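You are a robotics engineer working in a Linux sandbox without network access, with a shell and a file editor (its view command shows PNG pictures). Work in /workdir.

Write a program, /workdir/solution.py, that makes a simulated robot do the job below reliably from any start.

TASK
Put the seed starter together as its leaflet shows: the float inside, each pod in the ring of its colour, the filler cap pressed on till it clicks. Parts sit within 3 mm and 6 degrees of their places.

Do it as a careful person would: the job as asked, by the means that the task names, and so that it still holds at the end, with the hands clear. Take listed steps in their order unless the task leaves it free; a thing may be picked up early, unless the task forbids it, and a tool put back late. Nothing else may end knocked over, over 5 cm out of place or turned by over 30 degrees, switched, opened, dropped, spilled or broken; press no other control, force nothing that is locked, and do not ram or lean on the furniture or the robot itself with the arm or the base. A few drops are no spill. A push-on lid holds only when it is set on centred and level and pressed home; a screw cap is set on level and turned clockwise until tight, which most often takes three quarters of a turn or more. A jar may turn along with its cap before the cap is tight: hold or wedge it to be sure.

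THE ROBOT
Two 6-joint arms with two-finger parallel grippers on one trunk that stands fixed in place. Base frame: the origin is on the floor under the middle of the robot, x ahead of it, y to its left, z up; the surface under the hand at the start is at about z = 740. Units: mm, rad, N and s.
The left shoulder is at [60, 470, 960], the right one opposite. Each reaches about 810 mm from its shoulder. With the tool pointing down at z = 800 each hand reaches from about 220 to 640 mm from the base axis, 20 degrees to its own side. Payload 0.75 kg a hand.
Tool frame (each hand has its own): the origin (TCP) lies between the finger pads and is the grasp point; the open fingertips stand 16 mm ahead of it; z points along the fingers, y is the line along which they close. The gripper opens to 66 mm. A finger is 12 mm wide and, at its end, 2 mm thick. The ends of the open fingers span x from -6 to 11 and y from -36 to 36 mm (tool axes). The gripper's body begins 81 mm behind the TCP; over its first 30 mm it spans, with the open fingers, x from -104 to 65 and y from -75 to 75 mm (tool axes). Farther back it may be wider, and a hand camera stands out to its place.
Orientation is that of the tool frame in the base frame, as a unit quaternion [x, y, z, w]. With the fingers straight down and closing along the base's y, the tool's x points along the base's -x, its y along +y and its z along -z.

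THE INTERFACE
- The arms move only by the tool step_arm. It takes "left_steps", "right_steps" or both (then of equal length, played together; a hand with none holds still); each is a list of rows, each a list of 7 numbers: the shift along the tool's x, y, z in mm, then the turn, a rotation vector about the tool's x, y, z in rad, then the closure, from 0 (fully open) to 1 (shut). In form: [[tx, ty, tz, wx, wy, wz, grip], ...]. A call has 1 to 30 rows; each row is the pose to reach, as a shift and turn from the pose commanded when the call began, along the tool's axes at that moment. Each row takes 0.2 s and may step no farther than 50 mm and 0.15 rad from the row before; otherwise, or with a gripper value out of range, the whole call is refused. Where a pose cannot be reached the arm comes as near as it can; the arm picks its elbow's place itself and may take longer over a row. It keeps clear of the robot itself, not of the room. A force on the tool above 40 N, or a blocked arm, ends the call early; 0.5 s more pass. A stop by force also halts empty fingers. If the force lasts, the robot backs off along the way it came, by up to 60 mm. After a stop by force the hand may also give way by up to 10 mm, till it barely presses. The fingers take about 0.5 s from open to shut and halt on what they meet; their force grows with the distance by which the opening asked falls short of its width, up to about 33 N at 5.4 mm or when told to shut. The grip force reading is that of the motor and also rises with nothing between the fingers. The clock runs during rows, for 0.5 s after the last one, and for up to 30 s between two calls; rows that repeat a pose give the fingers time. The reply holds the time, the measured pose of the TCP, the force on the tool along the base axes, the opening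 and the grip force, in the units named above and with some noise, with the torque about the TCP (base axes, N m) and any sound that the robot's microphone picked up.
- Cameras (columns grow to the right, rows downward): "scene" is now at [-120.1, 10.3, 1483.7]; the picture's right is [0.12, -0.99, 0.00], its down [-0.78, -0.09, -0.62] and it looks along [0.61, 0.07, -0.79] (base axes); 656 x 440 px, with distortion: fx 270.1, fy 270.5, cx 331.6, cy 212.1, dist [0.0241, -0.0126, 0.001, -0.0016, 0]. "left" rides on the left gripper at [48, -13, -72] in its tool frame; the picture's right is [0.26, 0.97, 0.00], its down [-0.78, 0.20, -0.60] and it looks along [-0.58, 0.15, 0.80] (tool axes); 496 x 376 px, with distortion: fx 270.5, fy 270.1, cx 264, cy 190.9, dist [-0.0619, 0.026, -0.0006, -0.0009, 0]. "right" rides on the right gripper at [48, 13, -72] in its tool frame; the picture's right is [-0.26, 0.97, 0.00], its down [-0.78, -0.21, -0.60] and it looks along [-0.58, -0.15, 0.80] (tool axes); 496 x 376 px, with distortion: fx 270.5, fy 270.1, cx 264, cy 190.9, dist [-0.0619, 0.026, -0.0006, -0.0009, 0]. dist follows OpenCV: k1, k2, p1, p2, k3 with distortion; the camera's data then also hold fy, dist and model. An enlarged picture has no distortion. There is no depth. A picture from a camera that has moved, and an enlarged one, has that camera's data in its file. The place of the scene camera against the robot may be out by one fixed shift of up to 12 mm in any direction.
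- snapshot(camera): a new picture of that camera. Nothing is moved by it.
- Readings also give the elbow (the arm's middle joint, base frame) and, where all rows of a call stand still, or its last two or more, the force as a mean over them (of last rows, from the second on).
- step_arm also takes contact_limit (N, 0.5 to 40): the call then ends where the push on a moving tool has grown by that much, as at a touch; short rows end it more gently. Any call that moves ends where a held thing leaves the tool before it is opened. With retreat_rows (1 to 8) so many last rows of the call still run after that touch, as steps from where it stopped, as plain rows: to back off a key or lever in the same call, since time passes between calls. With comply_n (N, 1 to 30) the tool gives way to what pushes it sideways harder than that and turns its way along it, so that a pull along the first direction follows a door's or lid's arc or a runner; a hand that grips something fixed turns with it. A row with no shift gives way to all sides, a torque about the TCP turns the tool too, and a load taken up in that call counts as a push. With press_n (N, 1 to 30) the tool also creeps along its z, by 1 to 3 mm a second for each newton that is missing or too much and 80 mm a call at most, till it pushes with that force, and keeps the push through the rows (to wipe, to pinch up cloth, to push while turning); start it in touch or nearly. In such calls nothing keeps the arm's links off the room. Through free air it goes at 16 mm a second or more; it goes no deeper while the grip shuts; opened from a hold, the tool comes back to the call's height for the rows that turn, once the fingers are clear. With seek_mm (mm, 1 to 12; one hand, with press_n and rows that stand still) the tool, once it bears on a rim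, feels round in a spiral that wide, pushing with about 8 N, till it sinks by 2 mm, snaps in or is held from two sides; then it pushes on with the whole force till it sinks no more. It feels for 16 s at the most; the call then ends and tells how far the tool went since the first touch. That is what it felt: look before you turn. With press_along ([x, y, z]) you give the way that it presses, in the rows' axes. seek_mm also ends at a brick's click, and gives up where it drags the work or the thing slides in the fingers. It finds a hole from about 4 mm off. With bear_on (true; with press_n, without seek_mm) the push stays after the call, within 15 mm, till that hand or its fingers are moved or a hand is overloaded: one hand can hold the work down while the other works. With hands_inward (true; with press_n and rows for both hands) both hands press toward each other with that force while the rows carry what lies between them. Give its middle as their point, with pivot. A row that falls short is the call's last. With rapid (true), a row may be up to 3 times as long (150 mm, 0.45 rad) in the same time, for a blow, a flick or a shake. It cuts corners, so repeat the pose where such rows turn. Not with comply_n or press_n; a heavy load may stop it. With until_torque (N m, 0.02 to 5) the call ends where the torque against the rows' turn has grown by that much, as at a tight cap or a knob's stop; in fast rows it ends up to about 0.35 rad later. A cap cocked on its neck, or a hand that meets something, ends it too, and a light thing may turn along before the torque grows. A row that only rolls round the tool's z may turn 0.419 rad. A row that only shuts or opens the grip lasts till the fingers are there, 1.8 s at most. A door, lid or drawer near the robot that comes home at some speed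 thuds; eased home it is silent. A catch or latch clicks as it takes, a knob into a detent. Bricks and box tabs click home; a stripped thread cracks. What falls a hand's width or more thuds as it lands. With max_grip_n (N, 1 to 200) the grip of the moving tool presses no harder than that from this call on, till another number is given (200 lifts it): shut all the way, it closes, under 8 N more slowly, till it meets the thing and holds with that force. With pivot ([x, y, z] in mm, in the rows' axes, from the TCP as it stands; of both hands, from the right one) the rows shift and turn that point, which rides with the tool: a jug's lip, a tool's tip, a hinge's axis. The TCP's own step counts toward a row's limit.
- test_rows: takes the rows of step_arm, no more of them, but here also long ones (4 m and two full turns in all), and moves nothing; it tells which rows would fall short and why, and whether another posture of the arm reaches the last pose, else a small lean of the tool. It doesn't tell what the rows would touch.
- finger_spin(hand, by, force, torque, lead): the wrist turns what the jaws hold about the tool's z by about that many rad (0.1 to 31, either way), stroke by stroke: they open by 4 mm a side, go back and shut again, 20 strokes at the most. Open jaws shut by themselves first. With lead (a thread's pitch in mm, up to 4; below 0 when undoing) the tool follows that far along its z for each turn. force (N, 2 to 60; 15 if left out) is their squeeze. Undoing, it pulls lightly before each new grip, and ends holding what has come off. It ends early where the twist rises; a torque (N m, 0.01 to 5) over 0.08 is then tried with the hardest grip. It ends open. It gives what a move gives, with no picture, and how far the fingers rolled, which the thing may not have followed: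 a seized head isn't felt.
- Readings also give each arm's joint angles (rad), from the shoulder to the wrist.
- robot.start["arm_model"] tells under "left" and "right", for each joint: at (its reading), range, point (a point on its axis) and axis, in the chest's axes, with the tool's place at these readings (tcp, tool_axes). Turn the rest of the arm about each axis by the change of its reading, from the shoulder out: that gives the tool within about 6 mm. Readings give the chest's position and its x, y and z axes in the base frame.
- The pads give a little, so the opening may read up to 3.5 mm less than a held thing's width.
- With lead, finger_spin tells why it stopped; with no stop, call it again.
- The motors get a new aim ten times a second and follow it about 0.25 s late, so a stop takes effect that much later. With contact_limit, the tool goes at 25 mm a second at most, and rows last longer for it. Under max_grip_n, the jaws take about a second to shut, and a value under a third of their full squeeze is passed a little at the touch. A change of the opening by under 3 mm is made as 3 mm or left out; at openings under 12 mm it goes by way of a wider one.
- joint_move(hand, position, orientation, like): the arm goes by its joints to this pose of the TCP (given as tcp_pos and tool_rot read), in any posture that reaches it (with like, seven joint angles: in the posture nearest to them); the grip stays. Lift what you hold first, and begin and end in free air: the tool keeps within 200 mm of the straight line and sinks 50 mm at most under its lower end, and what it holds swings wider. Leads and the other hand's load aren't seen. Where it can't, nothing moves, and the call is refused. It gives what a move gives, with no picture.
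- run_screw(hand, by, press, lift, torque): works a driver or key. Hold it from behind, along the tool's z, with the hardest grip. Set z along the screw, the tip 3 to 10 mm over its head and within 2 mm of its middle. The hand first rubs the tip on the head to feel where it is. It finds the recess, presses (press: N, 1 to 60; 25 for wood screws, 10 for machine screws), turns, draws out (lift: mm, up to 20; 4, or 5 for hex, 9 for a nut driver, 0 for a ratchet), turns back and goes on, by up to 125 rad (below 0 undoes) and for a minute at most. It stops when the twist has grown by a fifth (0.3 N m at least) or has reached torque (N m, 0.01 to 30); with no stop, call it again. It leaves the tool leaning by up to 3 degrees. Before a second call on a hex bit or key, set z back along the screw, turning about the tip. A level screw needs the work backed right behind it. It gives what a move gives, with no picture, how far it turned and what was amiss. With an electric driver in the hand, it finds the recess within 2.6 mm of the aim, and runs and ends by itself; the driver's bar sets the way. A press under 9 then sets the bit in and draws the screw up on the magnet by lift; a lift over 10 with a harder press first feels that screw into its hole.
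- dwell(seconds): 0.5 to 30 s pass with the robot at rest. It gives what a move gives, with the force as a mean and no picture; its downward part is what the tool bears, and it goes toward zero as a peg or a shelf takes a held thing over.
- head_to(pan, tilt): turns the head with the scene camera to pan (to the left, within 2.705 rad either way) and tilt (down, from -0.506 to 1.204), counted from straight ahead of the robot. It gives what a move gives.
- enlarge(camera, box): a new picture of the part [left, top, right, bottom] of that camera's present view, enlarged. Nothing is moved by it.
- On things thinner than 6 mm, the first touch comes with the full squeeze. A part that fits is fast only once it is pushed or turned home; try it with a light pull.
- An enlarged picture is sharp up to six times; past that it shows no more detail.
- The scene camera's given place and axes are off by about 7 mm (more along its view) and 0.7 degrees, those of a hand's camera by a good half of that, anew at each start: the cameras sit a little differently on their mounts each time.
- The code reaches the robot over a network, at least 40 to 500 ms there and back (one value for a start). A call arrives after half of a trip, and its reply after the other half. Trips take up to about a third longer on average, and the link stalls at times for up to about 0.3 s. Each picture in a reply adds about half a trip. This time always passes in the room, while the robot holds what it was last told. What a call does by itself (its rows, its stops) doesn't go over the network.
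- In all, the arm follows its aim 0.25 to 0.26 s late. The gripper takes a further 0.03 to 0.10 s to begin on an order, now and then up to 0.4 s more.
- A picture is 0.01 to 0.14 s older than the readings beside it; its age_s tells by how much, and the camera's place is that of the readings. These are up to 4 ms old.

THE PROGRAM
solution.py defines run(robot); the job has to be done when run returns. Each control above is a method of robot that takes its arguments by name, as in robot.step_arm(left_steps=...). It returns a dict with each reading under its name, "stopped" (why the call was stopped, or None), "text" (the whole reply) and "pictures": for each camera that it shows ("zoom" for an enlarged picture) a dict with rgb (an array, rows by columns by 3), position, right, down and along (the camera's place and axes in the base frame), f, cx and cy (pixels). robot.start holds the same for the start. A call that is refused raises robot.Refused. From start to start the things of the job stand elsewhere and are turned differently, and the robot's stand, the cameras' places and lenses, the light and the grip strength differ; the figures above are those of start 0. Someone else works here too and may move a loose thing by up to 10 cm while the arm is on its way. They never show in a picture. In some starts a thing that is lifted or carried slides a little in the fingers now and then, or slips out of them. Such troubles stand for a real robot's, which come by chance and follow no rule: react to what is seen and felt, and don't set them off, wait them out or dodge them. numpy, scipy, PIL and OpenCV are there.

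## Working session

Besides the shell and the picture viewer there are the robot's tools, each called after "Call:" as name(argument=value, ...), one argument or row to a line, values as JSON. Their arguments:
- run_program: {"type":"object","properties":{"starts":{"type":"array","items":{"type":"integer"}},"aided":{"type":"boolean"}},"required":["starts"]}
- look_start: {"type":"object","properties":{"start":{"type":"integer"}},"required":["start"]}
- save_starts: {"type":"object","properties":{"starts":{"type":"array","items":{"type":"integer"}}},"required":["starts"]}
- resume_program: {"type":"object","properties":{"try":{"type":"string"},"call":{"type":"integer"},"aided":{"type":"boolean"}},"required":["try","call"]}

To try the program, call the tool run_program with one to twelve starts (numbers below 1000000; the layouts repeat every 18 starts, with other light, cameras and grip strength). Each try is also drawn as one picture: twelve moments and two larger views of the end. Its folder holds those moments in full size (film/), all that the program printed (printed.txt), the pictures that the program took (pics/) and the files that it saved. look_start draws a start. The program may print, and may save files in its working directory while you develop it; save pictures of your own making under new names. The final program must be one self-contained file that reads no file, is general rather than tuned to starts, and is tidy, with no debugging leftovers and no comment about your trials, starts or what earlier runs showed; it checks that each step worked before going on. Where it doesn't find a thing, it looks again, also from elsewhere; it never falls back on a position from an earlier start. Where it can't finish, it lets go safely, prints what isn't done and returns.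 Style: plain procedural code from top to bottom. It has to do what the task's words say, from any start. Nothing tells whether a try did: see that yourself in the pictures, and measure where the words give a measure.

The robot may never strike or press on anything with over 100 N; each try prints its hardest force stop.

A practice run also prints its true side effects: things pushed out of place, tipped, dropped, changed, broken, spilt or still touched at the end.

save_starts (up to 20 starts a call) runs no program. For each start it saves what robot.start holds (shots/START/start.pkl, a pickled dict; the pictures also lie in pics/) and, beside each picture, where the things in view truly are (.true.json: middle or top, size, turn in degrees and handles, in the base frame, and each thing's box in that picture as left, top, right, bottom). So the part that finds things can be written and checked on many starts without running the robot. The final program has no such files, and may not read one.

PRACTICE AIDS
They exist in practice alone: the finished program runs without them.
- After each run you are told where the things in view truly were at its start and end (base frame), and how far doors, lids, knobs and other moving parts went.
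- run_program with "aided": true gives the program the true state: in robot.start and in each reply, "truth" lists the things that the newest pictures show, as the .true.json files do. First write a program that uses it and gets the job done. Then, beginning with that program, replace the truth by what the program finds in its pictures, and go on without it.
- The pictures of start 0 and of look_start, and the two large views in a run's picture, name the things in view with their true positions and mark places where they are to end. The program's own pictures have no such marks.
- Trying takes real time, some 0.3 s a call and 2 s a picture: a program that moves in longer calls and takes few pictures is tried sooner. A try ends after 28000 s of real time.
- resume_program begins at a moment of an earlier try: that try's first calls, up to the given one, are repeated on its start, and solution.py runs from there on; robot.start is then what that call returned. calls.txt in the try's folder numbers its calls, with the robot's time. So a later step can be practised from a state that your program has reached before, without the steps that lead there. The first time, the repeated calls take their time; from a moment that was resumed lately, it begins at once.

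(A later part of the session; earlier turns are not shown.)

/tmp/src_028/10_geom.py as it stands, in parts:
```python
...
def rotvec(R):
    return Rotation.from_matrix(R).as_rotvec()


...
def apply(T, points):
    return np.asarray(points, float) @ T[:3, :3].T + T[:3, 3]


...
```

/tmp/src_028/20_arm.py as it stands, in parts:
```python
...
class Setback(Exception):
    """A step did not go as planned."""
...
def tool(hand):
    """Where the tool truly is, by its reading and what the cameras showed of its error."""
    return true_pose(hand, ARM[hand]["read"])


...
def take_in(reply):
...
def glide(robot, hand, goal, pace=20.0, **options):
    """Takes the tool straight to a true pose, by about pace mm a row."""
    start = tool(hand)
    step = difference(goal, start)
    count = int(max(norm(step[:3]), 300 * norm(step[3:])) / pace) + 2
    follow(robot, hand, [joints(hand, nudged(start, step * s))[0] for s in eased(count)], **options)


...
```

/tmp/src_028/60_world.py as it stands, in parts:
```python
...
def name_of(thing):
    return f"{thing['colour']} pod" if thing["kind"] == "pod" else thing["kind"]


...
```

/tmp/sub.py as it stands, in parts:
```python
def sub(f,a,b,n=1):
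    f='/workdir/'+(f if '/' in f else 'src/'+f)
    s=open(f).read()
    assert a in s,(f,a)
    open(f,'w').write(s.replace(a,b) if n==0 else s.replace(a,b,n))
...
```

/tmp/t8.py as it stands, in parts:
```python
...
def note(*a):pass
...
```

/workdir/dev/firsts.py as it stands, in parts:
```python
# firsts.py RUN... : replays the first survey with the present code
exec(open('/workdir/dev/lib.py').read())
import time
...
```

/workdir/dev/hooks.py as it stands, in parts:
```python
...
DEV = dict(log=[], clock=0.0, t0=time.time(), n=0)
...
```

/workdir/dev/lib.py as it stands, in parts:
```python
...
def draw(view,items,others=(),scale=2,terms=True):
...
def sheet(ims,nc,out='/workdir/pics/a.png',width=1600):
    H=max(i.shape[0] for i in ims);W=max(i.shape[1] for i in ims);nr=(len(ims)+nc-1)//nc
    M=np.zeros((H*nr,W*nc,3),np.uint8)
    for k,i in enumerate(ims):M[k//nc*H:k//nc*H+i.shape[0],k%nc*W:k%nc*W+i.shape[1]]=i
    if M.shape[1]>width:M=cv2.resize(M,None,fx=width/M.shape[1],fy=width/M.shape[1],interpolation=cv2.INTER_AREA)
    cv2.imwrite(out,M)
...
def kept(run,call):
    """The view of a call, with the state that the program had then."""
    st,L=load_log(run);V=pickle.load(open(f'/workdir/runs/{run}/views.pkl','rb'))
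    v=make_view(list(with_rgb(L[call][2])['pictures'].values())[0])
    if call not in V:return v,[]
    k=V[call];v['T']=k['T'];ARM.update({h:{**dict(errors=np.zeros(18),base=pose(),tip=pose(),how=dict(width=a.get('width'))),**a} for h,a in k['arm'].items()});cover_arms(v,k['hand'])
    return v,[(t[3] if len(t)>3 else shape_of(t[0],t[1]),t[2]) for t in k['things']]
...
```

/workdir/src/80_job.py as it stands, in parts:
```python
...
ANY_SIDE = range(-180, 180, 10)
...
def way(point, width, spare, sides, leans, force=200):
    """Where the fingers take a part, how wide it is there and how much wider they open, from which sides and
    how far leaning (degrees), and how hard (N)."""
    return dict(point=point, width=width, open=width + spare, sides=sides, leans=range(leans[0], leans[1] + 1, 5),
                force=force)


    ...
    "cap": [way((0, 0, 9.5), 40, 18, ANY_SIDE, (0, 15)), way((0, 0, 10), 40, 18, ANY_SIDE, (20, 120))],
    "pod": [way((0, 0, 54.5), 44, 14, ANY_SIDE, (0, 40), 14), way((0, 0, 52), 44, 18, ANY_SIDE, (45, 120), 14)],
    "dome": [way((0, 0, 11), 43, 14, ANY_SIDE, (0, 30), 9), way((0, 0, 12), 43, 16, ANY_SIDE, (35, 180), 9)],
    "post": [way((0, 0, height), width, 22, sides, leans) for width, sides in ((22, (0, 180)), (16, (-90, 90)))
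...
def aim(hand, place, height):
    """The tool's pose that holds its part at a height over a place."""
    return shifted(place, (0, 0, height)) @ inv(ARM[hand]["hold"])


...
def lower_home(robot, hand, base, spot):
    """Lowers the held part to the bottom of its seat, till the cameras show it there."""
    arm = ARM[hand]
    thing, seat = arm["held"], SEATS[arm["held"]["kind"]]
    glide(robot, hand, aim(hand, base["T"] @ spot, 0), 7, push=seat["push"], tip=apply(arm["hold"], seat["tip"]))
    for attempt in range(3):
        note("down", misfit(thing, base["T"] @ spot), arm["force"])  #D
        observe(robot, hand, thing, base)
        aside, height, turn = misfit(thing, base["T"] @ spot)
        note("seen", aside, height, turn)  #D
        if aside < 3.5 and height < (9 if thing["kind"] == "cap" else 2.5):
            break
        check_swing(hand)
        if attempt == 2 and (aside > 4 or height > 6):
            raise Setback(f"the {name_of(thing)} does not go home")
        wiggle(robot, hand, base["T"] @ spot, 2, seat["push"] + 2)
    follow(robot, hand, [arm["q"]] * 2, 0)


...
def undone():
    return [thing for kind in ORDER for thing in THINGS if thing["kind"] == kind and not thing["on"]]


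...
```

```bash
cd /workdir; python3 - <<'EOF'
import glob,re
for d in sorted(glob.glob('runs/02[1-8]*')):
    try:lines=open(d+'/notes.txt').read().split('\n')
    except:continue
    kind=None;last=''
    for l in lines:
        m=re.match(r'\[(\d+) (\d+)s\] (.*)',l)
        if not m:continue
        n,t,r=m.groups();w=r.split()
        if w[0]=='=====':kind=w[1]
        if w[0]=='!!' and('passed its limit' in r or 'left the tool' in r):print(d[5:],n,kind,'FORCE' if 'limit' in r else 'left',r.split('in row ')[1][:2],'after',last)
        if w[0] in('shut','travel','lined','enter','down','seen','left','wiggled'):last=w[0]
EOF
```

```text
021_start27 112 deck left 4  after shut
021_start27 240 pod left 6  after travel
021_start30 763 lamp FORCE 1  after travel
022_start32 310 pod left 1  after travel
022_start33 184 pod left 4  after shut
022_start33 202 pod left 4  after shut
022_start37 323 pod left 4  after shut
022_start37 675 lamp left 6  after travel
022_start38 579 dome left 4  after shut
023_start27 241 pod FORCE 1  after travel
023_start42 525 pod left 6  after travel
023_start43 1038 dome FORCE 2  after travel
023_start43 1055 dome FORCE 1  after travel
023_start44 359 dome left 4  after shut
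023_start47 245 pod left 6  after travel
023_start47 359 pod left 6  after travel
024_start27 397 dome left 4  after lined
024_start43 297 pod FORCE 1  after seen
024_start52 98 deck left 5  after travel
024_start52 306 pod left 6  after travel
024_start53 988 post left 4  after shut
024_start53 1051 post FORCE 17 after travel
025_start27 264 pod left 4  after shut
025_start27 375 pod left 4  after shut
025_start59 305 pod left 5  after travel
028_start58 166 pod left 4  after shut
028_start66 374 pod FORCE 1  after seen
028_start67 448 dome left 4  after shut
028_start69 585 dome FORCE 5  after lined
028_start70 356 pod FORCE 1  after seen
028_start70 381 pod FORCE 7  after enter
028_start73 375 pod left 4  after shut
028_start73 394 pod left 8  after travel
028_start74 267 pod left 1  after travel
028_start74 489 dome left 4  after shut
```

```bash
cd /workdir; cat > /tmp/e3.py <<'EOF'
exec(open('/tmp/sub.py').read())
sub('80_job.py','''    "pod": [way((0, 0, 54.5), 44, 14, ANY_SIDE, (0, 40), 14), way((0, 0, 52), 44, 18, ANY_SIDE, (45, 120), 14)],
''','''    "pod": [way((0, 0, 55.5), 44, 14, ANY_SIDE, (0, 40), 14), way((0, 0, 52), 44, 18, ANY_SIDE, (45, 120), 14),
            way((0, 0, 18), 32, 22, ANY_SIDE, (60, 150), 14)],
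''')
sub('80_job.py','''    glide(robot, hand, aim(hand, base["T"] @ spot, 0), 7, push=seat["push"], tip=apply(arm["hold"], seat["tip"]))
''','''    short = 2 if thing["kind"] == "pod" else 0  # a pod sinks the rest by itself, and the fingertips stay off the deck
    glide(robot, hand, aim(hand, base["T"] @ spot, short), 7, push=0 if short else seat["push"],
          tip=apply(arm["hold"], seat["tip"]))
''')
sub('80_job.py','''height < (9 if thing["kind"] == "cap" else 2.5):''','''height < dict(cap=9, pod=4.5).get(thing["kind"], 2.5):''')
EOF
python3 /tmp/e3.py
cat > dev/h_drop.py <<'EOF'
DEV["rng"] = None
DEV["dropped"] = []
_play = play


def play(robot, hand, commands, **options):
    arm = ARM[hand]
    thing = arm["held"]
    if DEV["rng"] is None:
        DEV["rng"] = np.random.default_rng(int(abs(robot.start["left_tcp_pos"][0]) * 10) + DEV.get("seed", 0))
    if thing and DEV.get("travelling") and len(commands) > 8 and not any(thing is t for t in DEV["dropped"]) and thing["kind"] != "tank":
        DEV["dropped"].append(thing)
        if DEV["rng"].random() < DEV["drop"].get(thing["kind"], 0):
            r = int(DEV["rng"].integers(2, 8))
            rows = [[*map(float, (inv(arm["command"]) @ T)[:3, 3]), *map(float, rotvec((inv(arm["command"]) @ T)[:3, :3])),
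                     1.0 if k < r else 1 - min(arm["gap"] + 6, 66) / 66] for k, T in enumerate(commands[:r + 3])]
            try:
                take_in(robot.step_arm(**{hand + "_steps": rows}))
            except robot.Refused:
                return _play(robot, hand, commands, **options)
            take_in(robot.step_arm(**{hand + "_steps": [[0, 0, 0, 0, 0, 0, 1.0]]}))
            note("DROPPED", name_of(thing), r, tool(hand)[:3, 3], arm["gap"])
            arm["stopped"] = True
            raise Setback("dropped on purpose")
    return _play(robot, hand, commands, **options)


_travel = travel


def travel(*a):
    DEV["travelling"] = True
    try:
        _travel(*a)
    finally:
        DEV["travelling"] = False


_next = next_step


def next_step(robot):
    key = len(undone())
    DEV["idle"] = DEV.get("idle", 0) + 1 if DEV.get("key") == key else 0
    DEV["key"] = key
    if DEV["idle"] > 11:
        kind = undone()[0]["kind"]
        limit = DEV.setdefault("limit", {})
        note("GIVEN UP", kind)
        for k in [kind] + dict(pod=["dome"], post=["lamp"], deck=["cap", "pod", "dome"]).get(kind, []):
            limit[k] = 0 if kind == "deck" else limit.get(k, 6 if k in ("pod", "dome") else 1) - 1
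        return
    _next(robot)


_print = print


def print(*a, **k):
    if "file" in k or not str(a[0]).startswith("Setback"):
        _print(*a, **k)
EOF
dev/build.sh "$(cat dev/h_drop.py; echo 'DEV["drop"]=dict(pod=0.8,dome=0.5,cap=0.8,float=0.8,post=0.8,deck=0.5,lamp=0.8)')"; rm -rf /tmp/src_033; cp -r src /tmp/src_033
```

```text
(no output)
```

Call:
run_program(
  starts=[20,21,22,23,24,25],
)

```text
start 20: the program ran to its end; ended at 1805 s after 968 calls; force stops 0; side effects: none; picture: runs/033_start20/film.png
truly, at the start (base frame, mm): seed starter tank middle [531.0, 20.0, 782.0], turned -94.0 degrees; level float middle [459.0, -356.0, 790.0], turned -73.0 degrees; grow deck middle [467.0, 386.0, 754.0], turned -88.0 degrees; red seed pod middle [676.0, -254.0, 785.0], turned -90.0 degrees; pod dome middle [440.0, -172.0, 755.0], turned -81.0 degrees; blue seed pod middle [608.0, -321.0, 785.0], turned -90.0 degrees; pod dome middle [349.0, -248.0, 755.0], turned -82.0 degrees; yellow seed pod middle [677.0, -186.0, 785.0], turned -90.0 degrees; pod dome middle [360.0, -343.0, 755.0], turned -69.0 degrees; yellow seed pod middle [608.0, -253.0, 785.0], turned -90.0 degrees; pod dome middle [511.0, -199.0, 755.0], turned -84.0 degrees; red seed pod middle [609.0, -185.0, 785.0], turned -90.0 degrees; pod dome middle [468.0, -265.0, 755.0], turned -75.0 degrees; blue seed pod middle [676.0, -322.0, 785.0], turned -90.0 degrees; pod dome middle [535.0, -351.0, 755.0], turned -118.0 degrees; lamp post middle [661.0, -385.0, 847.0], turned -90.0 degrees
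truly, at the end (base frame, mm): seed starter tank middle [338.0, 19.0, 782.0], turned -89.0 degrees; level float middle [360.0, -81.0, 798.0], turned 139.0 degrees; grow deck middle [318.0, 19.0, 831.0], turned -89.0 degrees; red seed pod middle [275.0, 55.0, 816.0], turned -7.0 degrees; pod dome middle [276.0, 55.0, 852.0], turned -101.0 degrees; blue seed pod middle [360.0, 57.0, 816.0], turned 28.0 degrees; pod dome middle [274.0, 121.0, 851.0], turned -105.0 degrees; yellow seed pod middle [361.0, -10.0, 815.0], turned 33.0 degrees; pod dome middle [358.0, 122.0, 851.0], turned 45.0 degrees; yellow seed pod middle [275.0, 121.0, 815.0], turned 55.0 degrees; pod dome middle [277.0, -12.0, 852.0], turned -43.0 degrees; red seed pod middle [358.0, 123.0, 815.0], turned -48.0 degrees; pod dome middle [360.0, 57.0, 852.0], turned -64.0 degrees; blue seed pod middle [277.0, -12.0, 816.0], turned 8.0 degrees; pod dome middle [361.0, -10.0, 851.0], turned -153.0 degrees; lamp post middle [648.0, -104.0, 763.0], turned 20.0 degrees
Done.

start 21: the program ran to its end; ended at 1617 s after 1072 calls; force stops 0; side effects: none; picture: runs/033_start21/film.png
truly, at the start (base frame, mm): seed starter tank middle [538.0, 21.0, 782.0], turned -100.0 degrees; level float middle [516.0, -430.0, 790.0], turned -67.0 degrees; grow deck middle [406.0, 370.0, 754.0], turned -73.0 degrees; red seed pod middle [677.0, -267.0, 785.0], turned -91.0 degrees; pod dome middle [337.0, -78.0, 755.0], turned -71.0 degrees; blue seed pod middle [608.0, -333.0, 785.0], turned -91.0 degrees; pod dome middle [360.0, -181.0, 755.0], turned -64.0 degrees; yellow seed pod middle [678.0, -199.0, 785.0], turned -91.0 degrees; pod dome middle [388.0, -302.0, 755.0], turned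 -75.0 degrees; yellow seed pod middle [609.0, -265.0, 785.0], turned -91.0 degrees; pod dome middle [483.0, -197.0, 755.0], turned -92.0 degrees; red seed pod middle [610.0, -197.0, 785.0], turned -91.0 degrees; pod dome middle [484.0, -269.0, 755.0], turned -86.0 degrees; blue seed pod middle [676.0, -335.0, 785.0], turned -91.0 degrees; pod dome middle [515.0, -335.0, 755.0], turned -72.0 degrees; lamp post middle [661.0, -398.0, 847.0], turned -91.0 degrees
truly, at the end (base frame, mm): seed starter tank middle [343.0, 17.0, 782.0], turned -89.0 degrees; level float middle [387.0, -268.0, 751.0], turned 124.0 degrees; grow deck middle [323.0, 16.0, 831.0], turned -89.0 degrees; red seed pod middle [280.0, 52.0, 816.0], turned 173.0 degrees; pod dome middle [362.0, 119.0, 851.0], turned 178.0 degrees; blue seed pod middle [364.0, 53.0, 816.0], turned -17.0 degrees; pod dome middle [364.0, 52.0, 852.0], turned -112.0 degrees; yellow seed pod middle [365.0, -13.0, 815.0], turned -108.0 degrees; pod dome middle [279.0, 117.0, 851.0], turned -79.0 degrees; yellow seed pod middle [279.0, 117.0, 815.0], turned -125.0 degrees; pod dome middle [280.0, -14.0, 852.0], turned -125.0 degrees; red seed pod middle [363.0, 119.0, 815.0], turned -28.0 degrees; pod dome middle [279.0, 52.0, 852.0], turned -20.0 degrees; blue seed pod middle [281.0, -14.0, 816.0], turned 23.0 degrees; pod dome middle [365.0, -12.0, 851.0], turned 10.0 degrees; lamp post middle [426.0, 18.0, 883.0], turned -89.0 degrees
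Done.

start 22: the program ran to its end; ended at 1238 s after 1005 calls; force stops 0; side effects: none; picture: runs/033_start22/film.png
truly, at the start (base frame, mm): seed starter tank middle [497.0, 13.0, 782.0], turned -87.0 degrees; level float middle [532.0, -433.0, 790.0], turned -97.0 degrees; grow deck middle [466.0, 345.0, 754.0], turned -78.0 degrees; red seed pod middle [667.0, -302.0, 785.0], turned -92.0 degrees; pod dome middle [391.0, -197.0, 755.0], turned -81.0 degrees; blue seed pod middle [597.0, -368.0, 785.0], turned -92.0 degrees; pod dome middle [456.0, -213.0, 755.0], turned -89.0 degrees; yellow seed pod middle [669.0, -234.0, 785.0], turned -92.0 degrees; pod dome middle [414.0, -329.0, 755.0], turned -62.0 degrees; yellow seed pod middle [599.0, -300.0, 785.0], turned -92.0 degrees; pod dome middle [520.0, -184.0, 755.0], turned -95.0 degrees; red seed pod middle [601.0, -232.0, 785.0], turned -92.0 degrees; pod dome middle [519.0, -252.0, 755.0], turned -100.0 degrees; blue seed pod middle [665.0, -370.0, 785.0], turned -92.0 degrees; pod dome middle [515.0, -353.0, 755.0], turned -82.0 degrees; lamp post middle [649.0, -434.0, 847.0], turned -92.0 degrees
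truly, at the end (base frame, mm): seed starter tank middle [352.0, 17.0, 782.0], turned -88.0 degrees; level float middle [376.0, -83.0, 798.0], turned 16.0 degrees; grow deck middle [332.0, 15.0, 831.0], turned -88.0 degrees; red seed pod middle [289.0, 50.0, 816.0], turned -58.0 degrees; pod dome middle [286.0, 116.0, 851.0], turned -140.0 degrees; blue seed pod middle [373.0, 53.0, 816.0], turned 20.0 degrees; pod dome middle [289.0, 50.0, 852.0], turned -138.0 degrees; yellow seed pod middle [375.0, -13.0, 815.0], turned -146.0 degrees; pod dome middle [372.0, 120.0, 851.0], turned 50.0 degrees; yellow seed pod middle [286.0, 116.0, 815.0], turned -8.0 degrees; pod dome middle [291.0, -15.0, 852.0], turned -45.0 degrees; red seed pod middle [371.0, 120.0, 815.0], turned -164.0 degrees; pod dome middle [375.0, -14.0, 851.0], turned -138.0 degrees; blue seed pod middle [291.0, -15.0, 816.0], turned 96.0 degrees; pod dome middle [373.0, 52.0, 852.0], turned -90.0 degrees; lamp post middle [435.0, 19.0, 883.0], turned -88.0 degrees
Done.

start 23: the program ran to its end; ended at 1177 s after 1025 calls; force stops 0; side effects: none; picture: runs/033_start23/film.png
truly, at the start (base frame, mm): seed starter tank middle [509.0, 18.0, 782.0], turned -80.0 degrees; level float middle [489.0, -344.0, 790.0], turned -103.0 degrees; grow deck middle [475.0, 383.0, 754.0], turned -84.0 degrees; red seed pod middle [661.0, -284.0, 785.0], turned -88.0 degrees; pod dome middle [428.0, -190.0, 755.0], turned -96.0 degrees; blue seed pod middle [595.0, -355.0, 785.0], turned -88.0 degrees; pod dome middle [449.0, -256.0, 755.0], turned -100.0 degrees; yellow seed pod middle [658.0, -216.0, 785.0], turned -88.0 degrees; pod dome middle [331.0, -339.0, 755.0],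 turned -63.0 degrees; yellow seed pod middle [593.0, -287.0, 785.0], turned -88.0 degrees; pod dome middle [519.0, -193.0, 755.0], turned -96.0 degrees; red seed pod middle [590.0, -219.0, 785.0], turned -88.0 degrees; pod dome middle [522.0, -267.0, 755.0], turned -96.0 degrees; blue seed pod middle [663.0, -352.0, 785.0], turned -88.0 degrees; pod dome middle [428.0, -323.0, 755.0], turned -76.0 degrees; lamp post middle [652.0, -417.0, 847.0], turned -88.0 degrees
truly, at the end (base frame, mm): seed starter tank middle [337.0, 23.0, 782.0], turned -88.0 degrees; level float middle [362.0, -78.0, 798.0], turned 99.0 degrees; grow deck middle [317.0, 21.0, 831.0], turned -88.0 degrees; red seed pod middle [274.0, 56.0, 816.0], turned -42.0 degrees; pod dome middle [428.0, -190.0, 755.0], turned -96.0 degrees; blue seed pod middle [358.0, 59.0, 816.0], turned 22.0 degrees; pod dome middle [449.0, -256.0, 755.0], turned -100.0 degrees; yellow seed pod middle [361.0, -6.0, 816.0], turned 22.0 degrees; pod dome middle [356.0, 125.0, 851.0], turned -92.0 degrees; yellow seed pod middle [271.0, 122.0, 815.0], turned 1.0 degrees; pod dome middle [519.0, -193.0, 755.0], turned -96.0 degrees; red seed pod middle [355.0, 125.0, 815.0], turned -1.0 degrees; pod dome middle [522.0, -267.0, 755.0], turned -96.0 degrees; blue seed pod middle [639.0, -354.0, 803.0], turned -89.0 degrees; pod dome middle [366.0, -246.0, 755.0], turned -176.0 degrees; lamp post middle [420.0, 26.0, 883.0], turned -88.0 degrees
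Done.

start 24: the program ran to its end; ended at 2113 s after 1137 calls; force stops 0; side effects: none; picture: runs/033_start24/film.png
truly, at the start (base frame, mm): seed starter tank middle [529.0, 25.0, 782.0], turned -89.0 degrees; level float middle [531.0, -279.0, 790.0], turned -77.0 degrees; grow deck middle [430.0, 360.0, 754.0], turned -98.0 degrees; red seed pod middle [667.0, -242.0, 785.0], turned -90.0 degrees; pod dome middle [334.0, -90.0, 755.0], turned -126.0 degrees; blue seed pod middle [599.0, -310.0, 785.0], turned -90.0 degrees; pod dome middle [454.0, -269.0, 755.0], turned -92.0 degrees; yellow seed pod middle [667.0, -174.0, 785.0], turned -90.0 degrees; pod dome middle [351.0, -353.0, 755.0], turned -76.0 degrees; yellow seed pod middle [599.0, -242.0, 785.0], turned -90.0 degrees; pod dome middle [508.0, -193.0, 755.0], turned -109.0 degrees; red seed pod middle [599.0, -174.0, 785.0], turned -90.0 degrees; pod dome middle [389.0, -176.0, 755.0], turned -68.0 degrees; blue seed pod middle [667.0, -310.0, 785.0], turned -90.0 degrees; pod dome middle [520.0, -352.0, 755.0], turned -87.0 degrees; lamp post middle [653.0, -374.0, 847.0], turned -90.0 degrees
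truly, at the end (base frame, mm): seed starter tank middle [342.0, 19.0, 782.0], turned -89.0 degrees; level float middle [365.0, -81.0, 798.0], turned -75.0 degrees; grow deck middle [323.0, 18.0, 831.0], turned -89.0 degrees; red seed pod middle [280.0, 54.0, 816.0], turned -54.0 degrees; pod dome middle [362.0, 121.0, 851.0], turned -148.0 degrees; blue seed pod middle [364.0, 55.0, 816.0], turned -15.0 degrees; pod dome middle [364.0, 55.0, 852.0], turned -4.0 degrees; yellow seed pod middle [365.0, -10.0, 815.0], turned 159.0 degrees; pod dome middle [280.0, 120.0, 851.0], turned -164.0 degrees; yellow seed pod middle [279.0, 120.0, 815.0], turned -42.0 degrees; pod dome middle [282.0, -11.0, 852.0], turned -74.0 degrees; red seed pod middle [363.0, 121.0, 815.0], turned 162.0 degrees; pod dome middle [280.0, 54.0, 852.0], turned -84.0 degrees; blue seed pod middle [282.0, -11.0, 816.0], turned -141.0 degrees; pod dome middle [365.0, -9.0, 851.0], turned -104.0 degrees; lamp post middle [620.0, -220.0, 775.0], turned -153.0 degrees
Done.

start 25: the program ran to its end; ended at 1981 s after 525 calls; force stops 0; side effects: none; picture: runs/033_start25/film.png
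truly, at the start (base frame, mm): seed starter tank middle [539.0, 35.0, 782.0], turned -89.0 degrees; level float middle [498.0, -439.0, 790.0], turned -89.0 degrees; grow deck middle [411.0, 359.0, 754.0], turned -95.0 degrees; red seed pod middle [656.0, -271.0, 785.0], turned -88.0 degrees; pod dome middle [322.0, -133.0, 755.0], turned -73.0 degrees; blue seed pod middle [591.0, -342.0, 785.0], turned -88.0 degrees; pod dome middle [371.0, -282.0, 755.0], turned -63.0 degrees; yellow seed pod middle [653.0, -204.0, 785.0], turned -88.0 degrees; pod dome middle [349.0, -204.0, 755.0], turned -114.0 degrees; yellow seed pod middle [588.0, -274.0, 785.0], turned -88.0 degrees; pod dome middle [505.0, -166.0, 755.0], turned -84.0 degrees; red seed pod middle [585.0, -206.0, 785.0], turned -88.0 degrees; pod dome middle [495.0, -258.0, 755.0], turned -67.0 degrees; blue seed pod middle [658.0, -339.0, 785.0], turned -88.0 degrees; pod dome middle [506.0, -344.0, 755.0], turned -93.0 degrees; lamp post middle [647.0, -404.0, 847.0], turned -88.0 degrees
truly, at the end (base frame, mm): seed starter tank middle [332.0, 22.0, 782.0], turned -89.0 degrees; level float middle [356.0, -78.0, 798.0], turned -57.0 degrees; grow deck middle [428.0, 278.0, 800.0], turned -90.0 degrees; red seed pod middle [655.0, -272.0, 785.0], turned -86.0 degrees; pod dome middle [434.0, -200.0, 755.0], turned -83.0 degrees; blue seed pod middle [589.0, -342.0, 785.0], turned -101.0 degrees; pod dome middle [371.0, -282.0, 755.0], turned -63.0 degrees; yellow seed pod middle [652.0, -204.0, 785.0], turned -88.0 degrees; pod dome middle [349.0, -204.0, 755.0], turned -114.0 degrees; yellow seed pod middle [586.0, -274.0, 785.0], turned -89.0 degrees; pod dome middle [505.0, -166.0, 755.0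], turned -84.0 degrees; red seed pod middle [584.0, -207.0, 785.0], turned -88.0 degrees; pod dome middle [495.0, -258.0, 755.0], turned -67.0 degrees; blue seed pod middle [657.0, -340.0, 785.0], turned -91.0 degrees; pod dome middle [506.0, -344.0, 755.0], turned -93.0 degrees; lamp post middle [713.0, -276.0, 765.0], turned -63.0 degrees
Done.
```

```bash
cd /workdir; cat > dev/drops.py <<'EOF'
import glob,re,sys
for d in sorted(glob.glob(f'/workdir/runs/{sys.argv[1]}*')):
    print('==',d[-7:],end='');on=False
    for l in open(d+'/notes.txt'):
        m=re.match(r'\[(\d+) (\d+)s\] (.*)',l)
        if not m:continue
        n,t,r=m.groups();w=r.split()
        if w[0]=='DROPPED':print(f'\n {n} {" ".join(w[1:3]) if w[2]=="pod" else w[1]}:',end='');on=True;last=None
        elif w[0]=='GIVEN':print(' GIVEN UP',w[2],end='');on=False
        elif not on:continue
        elif w[0]=='found':
            v=[float(x) for x in ' '.join(re.findall(r'\[([^]]*)\]',r)).split()];print(' f(%d %d %d u%.1f)'%(*v[:3],v[5]),end='');last=None
        elif w[0]=='shut':print(' T',end='');last=None
        elif w[0]=='left':print(' seated',end='');on=False
        elif w[0]=='SETBACK' and 'purpose' not in r:
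            s=next((b for a,b in (('can be taken','noplan'),('not where','notthere'),('missed','missed'),('force on','FORCE'),('left the tool','slip'),('another way','otherway'),('swung','swung'),('held up','heldup')) if a in r),r[8:60])
            print('+' if s==last else ' '+s,end='');last=s
    print()
EOF
python3 dev/drops.py 033
```

```text
== start20
 64 float: f(463 -356 739 u1.0) T seated
 160 cap: f(487 -440 739 u1.0) T seated
 223 red pod: f(608 -186 747 u1.0) T seated
 274 yellow pod: f(596 -241 779 u0.2) T T seated
 388 red pod: f(673 -253 748 u1.0) T seated
 439 yellow pod: f(671 -185 748 u1.0) T seated
 490 blue pod: f(567 -343 753 u0.2) T T seated
 642 dome: f(529 -244 763 u0.1) T slip f(505 -267 763 u0.2) T f(415 -354 761 u0.0) T seated
 862 post: f(688 -191 772 u-0.0) noplan f(681 -187 777 u-0.0) noplan f(710 -188 748 u0.0) noplan f(686 -197 778 u-0.1) noplan f(688 -191 773 u-0.0) noplan f(681 -188 778 u-0.0) noplan f(711 -189 748 u-0.0) noplan f(623 -34 748 u-0.0) noplan f(687 -189 772 u-0.0) noplan f(682 -187 777 u-0.0) noplan f(686 -197 778 u-0.1) noplan f(710 -188 749 u0.0) GIVEN UP post
== start21
 45 dome: f(359 -232 761 u-0.0) T T
 91 float: f(428 -273 756 u-0.1) noplan f(402 -267 756 u-0.1) notthere f(402 -268 756 u-0.1) notthere f(402 -268 756 u-0.1) notthere f(428 -273 756 u-0.1) noplan f(402 -267 756 u-0.1) notthere f(402 -267 756 u-0.1) notthere f(402 -268 756 u-0.1) notthere f(428 -273 756 u-0.1) noplan f(402 -268 756 u-0.1) GIVEN UP float
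 202 deck: f(400 366 740 u1.0) T seated
 260 cap: f(313 -273 739 u1.0) T seated
 333 red pod: f(604 -194 748 u1.0) T seated
 387 yellow pod: f(549 -215 752 u0.2) f(429 -165 740 u1.0) f(475 -275 740 u1.0) T T seated
 475 blue pod: f(604 -330 749 u1.0) T seated
 527 red pod: f(674 -250 780 u0.2) T seated
 584 yellow pod: f(669 -195 749 u1.0) T seated
 635 blue pod: f(634 -268 777 u0.2) T seated
== start22
 104 deck: f(450 315 740 u1.0) T seated
 167 cap: f(382 -371 739 u1.0) T seated
 230 red pod: f(645 -156 752 u0.2) f(533 -215 740 u1.0) T T seated
 373 red pod: f(658 -281 749 u1.0) notthere f(658 -281 749 u1.0) notthere f(658 -282 749 u1.0) notthere+ f(639 -274 765 u1.0) T seated
 471 yellow pod: f(667 -169 753 u0.2) T T seated
 548 blue pod: f(613 -323 779 u0.2) T seated
 605 dome: f(412 -326 740 u1.0) T seated
 665 dome: f(381 -196 740 u1.0) T seated
 866 post: f(612 -253 740 u1.0) f(635 -357 744 u1.0) T seated
 934 lamp: f(656 378 739 u1.0) T seated
== start23
 99 deck: f(479 378 740 u1.0) T seated
 154 cap: f(412 -366 739 u1.0) T seated
 224 red pod: f(586 -222 747 u1.0) T seated
 275 yellow pod: f(587 -290 747 u1.0) T seated
 359 red pod: f(654 -287 748 u1.0) T seated
 410 yellow pod: f(650 -219 748 u1.0) T seated
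 463 blue pod: f(657 -365 749 u1.0) notthere+ f(657 -365 749 u1.0) notthere otherway f(657 -365 749 u1.0) notthere f(657 -365 749 u1.0) otherway notthere+ f(657 -365 749 u1.0) otherway f(657 -365 750 u1.0) notthere otherway f(657 -365 750 u1.0) GIVEN UP pod
 622 dome: f(361 -251 740 u1.0) T the dome is not seen where it should be the dome lies badly in the hand f(365 -249 740 u1.0) T swung T the dome is not seen where it should be swung T slip the dome is not seen where it should be f(368 -250 744 u1.0) GIVEN UP dome GIVEN UP dome GIVEN UP dome GIVEN UP dome
 890 post: f(642 -420 745 u1.0) T seated
 968 lamp: f(691 339 739 u1.0) T seated
== start24
 48 dome: f(306 -188 772 u-1.0) T T seated
 119 deck: f(430 359 740 u1.0) T seated
 174 cap: f(532 -471 739 u1.0) T seated
 236 red pod: f(513 -84 753 u0.2) otherway T T seated
 334 yellow pod: f(593 -240 747 u1.0) T seated
 388 blue pod: f(591 -309 747 u1.0) T seated
 441 red pod: f(658 -241 748 u1.0) T seated
 493 yellow pod: f(635 -176 776 u0.2) T seated
 547 blue pod: f(652 -285 776 u0.2) T T seated
 697 dome: f(423 -305 742 u1.0) T T seated
 778 dome: f(382 -158 740 u1.0) f(417 -208 742 u1.0) T T seated
 968 post: f(556 -204 754 u0.0) otherway T noplan f(554 -359 749 u-0.1) noplan f(562 -196 751 u0.0) noplan f(619 -292 776 u0.0) notthere f(560 -188 749 u0.0) noplan+++ f(649 -334 772 u-0.0) noplan GIVEN UP post
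== start25
 117 deck: noplan++++++++++ GIVEN UP deck
 315 post: f(641 -326 779 u0.2) f(673 -309 775 u-0.0) T noplan f(668 -307 773 u0.0) T f(404 135 754 u-0.1) notthere f(555 -425 782 u0.0) T missed noplan f(340 152 835 u-0.0) notthere f(635 -295 776 u-0.0) noplan+ f(387 399 751 u-0.6) noplan+ GIVEN UP post
```

```bash
cd /workdir; f(){ awk -F'[][ ]' -v a=$2 -v b=$3 '$2>=a && $2<=b' runs/033_start$1/notes.txt | grep -av "settle\|state\|travel\|locate\|assembly\|slides" | cut -c1-200; }; f 21 98 125; echo; f 23 470 480; echo; f 23 622 660; echo; f 24 975 1040
```

```text
[100 140s] fallen? ([428.4 -273.4 756.4] 0.98 54 0.97)
[100 140s] found float [428.4 -273.4 756.4] [-1.0 0.2 -0.1] 169.35 0.98 54 0.67 True
[100 140s] ===== float
[101 140s] attitude float [427.8 -273.5 757.0] [-1.0 0.2 -0.1] 0.98 119
[101 140s] SETBACK no float can be taken to its place
[107 140s] fallen? ([402.1 -267.9 756.6] 0.64 25 0.70)
[107 140s] found float [402.1 -267.9 756.6] [1.0 -0.2 -0.1] -13.13 0.64 25 0.29 True
[107 140s] ===== float
[108 140s] attitude float [401.4 -267.8 757.1] [1.0 -0.2 -0.1] 0.52 97
[108 140s] plan float [402.1 -267.9 756.6] [435.9 -342.3 756.5] 1.28 right 1 100.00
[108 140s] plan float [435.9 -342.3 756.5] [435.9 -342.3 740.0] 4.73 right 1 55.00
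[110 204s] attitude float [401.8 -269.0 755.3] [1.0 -0.2 0.1] 0.52 65
[110 204s] look_at float [-0.0 0.0 0.2 -0.0 0.0 -0.0] [-0.6 -1.3 -0.1 -1.3 -7.8 3.6] ((0.38 35) (0.91 396))
[110 204s] SETBACK the float is not where it was
[117 210s] fallen? ([402.0 -268.0 756.7] 0.64 24 0.71)
[117 210s] found float [402.0 -268.0 756.7] [1.0 -0.2 -0.1] -12.64 0.64 24 0.30 True
[117 210s] ===== float
[118 210s] attitude float [401.3 -267.7 757.5] [1.0 -0.2 -0.1] 0.52 100
[118 210s] plan float [402.0 -268.0 756.7] [435.9 -342.3 756.5] 1.36 right 1 100.00
[118 210s] plan float [435.9 -342.3 756.5] [435.9 -342.3 740.0] 4.73 right 1 55.00
[120 240s] attitude float [401.2 -269.5 757.0] [1.0 -0.1 -0.0] 0.54 72
[120 240s] look_at float [-0.0 0.0 0.0 0.0 -0.0 -0.0] [-0.7 -1.2 -0.2 0.8 -6.2 4.0] ((0.41 39) (0.91 401))
[120 240s] SETBACK the float is not where it was

[472 545s] found blue pod [657.2 -365.3 749.5] [-0.0 -0.0 1.0] 3.38 0.85 39 0.63 False
[472 545s] ===== pod
[472 545s] plan blue pod [657.2 -365.3 749.5] [275.7 -10.6 777.1] 5.32 right 0 40.00
[474 552s] look_at blue pod [0.0 -0.2 0.2 0.1 0.0 0.1] [-3.1 -13.2 1.1 0.1 0.1 0.0] ((0.40 67) (0.90 187))
[474 552s] SETBACK the blue pod is not where it was

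[622 737s] DROPPED dome 6 [444.9 -236.1 911.9] 0.00
[622 737s] SETBACK dropped on purpose
[631 742s] found dome [361.7 -251.8 740.0] [0.0 0.0 1.0] -0.00 0.83 29 0.47 False
[632 742s] dome check 0.86 118 1.03 1.00
[632 742s] ===== dome
[632 742s] plan dome [361.7 -251.8 740.0] [271.7 121.9 836.0] 6.73 right 0 25.00
[634 750s] look_at dome [0.6 0.3 -0.9 0.2 -0.1 0.2] [-7.3 7.5 1.8 -0.1 0.2 -0.0] ((0.64 81) (0.79 550))
[636 753s] look_at dome [0.8 0.7 -1.0 0.3 0.0 0.2] [1.5 -1.7 1.9 -0.2 0.0 -0.0] ((0.66 120) (0.84 256))
[638 755s] look_at dome [0.3 -0.0 -0.4 0.2 -0.1 0.1] [0.5 -1.3 1.2 0.0 -0.1 0.0] ((0.62 130) (0.87 117))
[640 758s] shut dome 42.50 8.30
[645 765s] observe [0.0 -0.2 -0.1 0.2 -0.0 0.0] [0.1 0.1 -0.7 -1.2 0.5 -0.0] [-0.0 -0.1 -0.2 -0.0 0.0 -0.0] ((0.47 79) (0.00 0) (0.92 64) (0.86 353) (0.79 181) (0.98 238) (1.00 78) (0.98 10))
[654 772s] observe [0.2 -0.2 0.2 0.3 0.2 0.1] [0.1 0.2 -0.4 0.0 0.0 0.0] [0.0 0.0 0.0 0.0 0.0 0.0] ((0.53 82) (0.00 0) (0.90 68) (0.86 325) (0.76 158) (0.94 166) (0.00 0) (0.00 0))
[654 772s] lined [1.6 3.6 10.0 -5.7 0.3 -0.1]
[657 775s] observe [0.0 -0.0 -0.1 0.1 -0.0 0.0] [1.6 2.7 -0.8 2.1 -1.4 -0.1] [0.2 -0.1 0.0 0.1 0.2 -0.0] ((0.21 11) (0.00 0) (0.89 66) (0.83 329) (0.78 159) (0.96 219) (0.99 49) (0.00 0))
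[657 775s] SETBACK the dome is not seen where it should be

[979 1523s] dome check 0.83 124 0.69 1.00
[979 1523s] dome check 0.93 122 0.58 1.00
[979 1523s] dome check 0.80 125 0.73 1.00
[979 1523s] dome check 0.90 104 0.81 1.00
[979 1523s] dome check 0.89 122 1.32 1.00
[979 1523s] dome check 0.78 119 1.23 1.00
[979 1523s] ===== post
[982 1548s] fallen? ([556.5 -204.1 754.0] 0.79 100 0.73)
[982 1548s] found post [556.5 -204.1 754.0] [-0.0 -1.0 0.0] 23.56 0.79 100 0.37 True
[983 1548s] attitude post [555.8 -203.1 754.0] [-0.0 -1.0 0.0] 0.69 234
[983 1548s] plan post [555.8 -203.1 754.0] [449.0 -258.5 751.0] 2.36 right 5 85.00
[983 1548s] plan post [449.0 -258.5 751.0] [422.8 26.5 778.7] 6.05 right 5 50.00
[985 1567s] attitude post [553.7 -189.3 753.6] [0.0 -1.0 0.0] 0.63 91
[985 1567s] look_at post [3.1 -0.6 1.1 -0.1 -0.3 -0.0] [8.3 1.8 -16.5 0.3 -10.3 1.7] ((0.82 66) (0.33 3))
[985 1567s] SETBACK the post has to be taken in another way
[993 1573s] dome check 0.83 124 0.70 1.00
[993 1573s] dome check 0.93 122 0.58 1.00
[993 1573s] dome check 0.82 125 0.72 1.00
[993 1573s] dome check 0.79 120 0.78 1.00
[993 1573s] dome check 0.91 122 1.33 1.00
[993 1573s] dome check 0.88 107 1.26 1.00
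[993 1573s] ===== post
[994 1573s] attitude post [568.4 -194.4 737.3] [-0.0 -1.0 0.0] 0.89 112
[994 1573s] plan tank [318.5 22.8 739.8] [310.0 14.0 740.0] 1.25 left 1 5.00
[994 1573s] plan tank [318.5 22.8 739.8] [310.0 14.0 740.0] 1.25 left 1 5.00
[996 1588s] look_at tank [-0.2 -0.3 0.3 -0.2 0.1 -0.0] [0.0 -0.1 -0.0 0.1 -0.0 0.1] ((0.83 394) (0.00 0))
[998 1590s] look_at tank [-0.0 0.0 0.1 0.0 0.0 -0.0] [0.0 -0.0 -0.0 -0.0 -0.0 0.0] ((0.79 421) (0.00 0))
[1000 1592s] look_at tank [-0.2 0.1 0.4 0.1 0.1 0.0] [0.2 0.1 -0.1 -0.1 -0.1 -0.1] ((0.63 335) (0.00 0))
[1001 1597s] shut tank 46.00 29.90
[1013 1606s] dome check 0.87 120 0.65 1.00
[1013 1606s] dome check 0.91 120 0.51 1.00
[1013 1606s] dome check 0.91 124 0.70 1.00
[1013 1606s] dome check 0.86 105 0.90 1.00
[1013 1606s] dome check 0.90 122 1.36 1.00
[1013 1606s] dome check 0.90 106 1.30 1.00
[1013 1606s] ===== post
[1014 1606s] attitude post [569.0 -192.1 736.6] [0.0 -1.0 -0.0] 0.87 113
[1014 1606s] SETBACK no post can be taken to its place
[1020 1606s] fallen? None
[1021 1606s] dome check 0.88 120 0.58 1.00
[1021 1606s] dome check 0.91 120 0.57 1.00
[1021 1606s] dome check 0.82 125 0.73 1.00
[1021 1606s] dome check 0.82 120 0.84 1.00
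[1021 1606s] dome check 0.90 122 1.30 1.00
[1021 1606s] dome check 0.90 105 1.31 1.00
[1021 1606s] ===== post
[1024 1641s] fallen? ([554.1 -359.9 749.7] 0.83 71 0.98)
[1024 1641s] found post [554.1 -359.9 749.7] [0.0 1.0 -0.1] -174.80 0.83 71 0.55 True
[1025 1641s] attitude post [562.0 -358.5 750.3] [0.1 1.0 -0.1] 0.73 125
[1025 1641s] SETBACK no post can be taken to its place
[1031 1641s] fallen? None
[1032 1641s] dome check 0.83 120 0.53 1.00
[1032 1641s] dome check 0.91 121 0.60 1.00
[1032 1641s] dome check 0.82 125 0.75 1.00
[1032 1641s] dome check 0.89 105 0.86 1.00
[1032 1641s] dome check 0.90 122 1.28 1.00
[1032 1641s] dome check 0.87 106 1.33 1.00
[1032 1641s] ===== post
[1035 1686s] fallen? ([562.1 -196.0 751.3] 0.87 32 0.98)
[1035 1686s] found post [562.1 -196.0 751.3] [0.0 -1.0 0.0] 0.30 0.87 32 0.54 True
[1036 1686s] attitude post [562.5 -193.3 750.5] [0.0 -1.0 -0.0] 0.75 114
[1036 1686s] SETBACK no post can be taken to its place
```

```bash
cd /workdir; grep -a "attitude post" runs/033_start20/notes.txt | head -2; python3 - <<'EOF'
exec(open('/workdir/dev/lib.py').read())
ims=[]
import re
c20=int(re.match(r'\[(\d+)',[l for l in open('/workdir/runs/033_start20/notes.txt') if 'attitude post' in l][0]).group(1))-1
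for run,c in (('21',100),('23',473),('23',635),('24',982),('24',984),('20',c20)):
    v,items=kept('033_start'+run,int(c));im=draw(dict(v,cover=None),[],scale=2)
    im=cv2.resize(im,(600,int(600*im.shape[0]/im.shape[1])),interpolation=cv2.INTER_AREA)
    cv2.putText(im,f'{run}:{c}',(5,25),0,0.8,(0,255,255),2);ims.append(im)
sheet(ims,3,width=1800)
EOF
```

```text
[874 1494s] attitude post [689.7 -193.8 772.7] [-0.4 0.9 -0.1] 0.85 273
[882 1494s] attitude post [680.9 -189.4 779.4] [-0.5 0.9 -0.0] 0.81 292
```

View /workdir/pics/a.png

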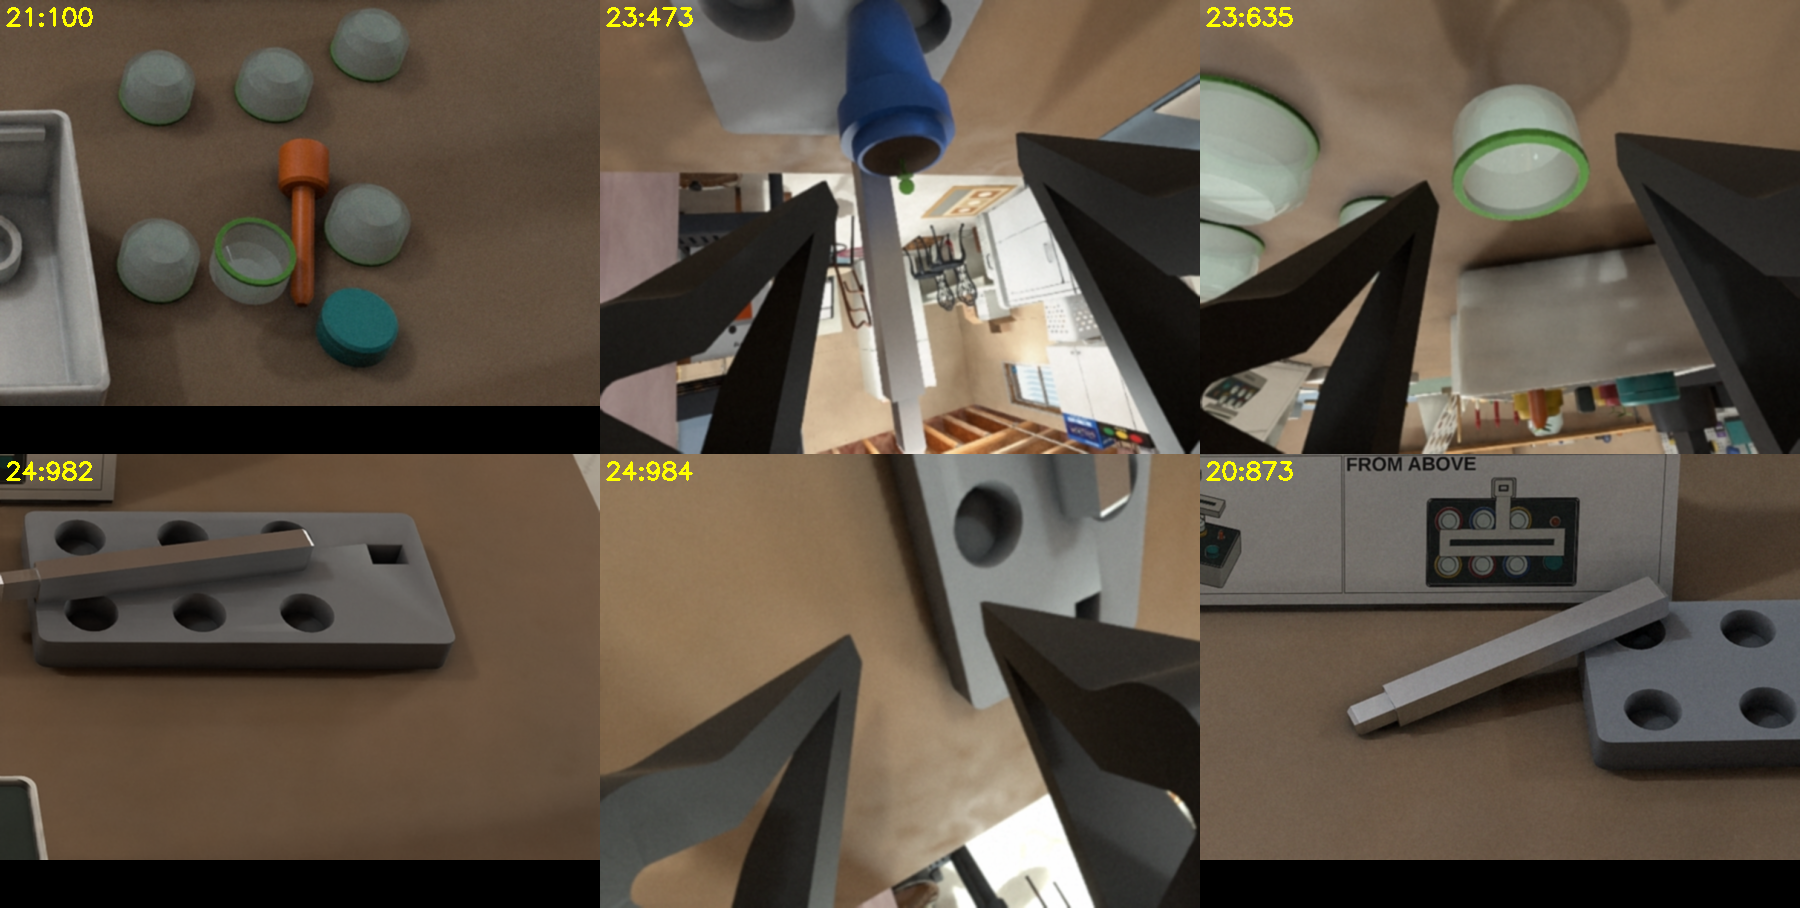

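```bash
cd /workdir; wc -l src/*.py; cat dev/build.sh; ls runs | tail -20
```

```text
    84 src/10_geom.py
   242 src/20_arm.py
   353 src/30_vision.py
   100 src/40_parts.py
   117 src/50_views.py
   488 src/60_world.py
   295 src/70_moves.py
   578 src/80_job.py
  2257 total
#!/bin/bash
# build.sh [python line]  -> development build ; build.sh final -> clean build
cd /workdir
if [ "$1" = final ]; then cat src/*.py | grep -v '#D$' > solution.py; else (cat src/*.py dev/hooks.py; echo "$1") > solution.py; fi
python3 -m py_compile solution.py && rm -rf __pycache__
028_start65
028_start66
028_start67
028_start68
028_start69
028_start70
028_start71
028_start72
028_start73
028_start74
029_start66
030_start69
031_start69
032_start69
033_start20
033_start21
033_start22
033_start23
033_start24
033_start25
```

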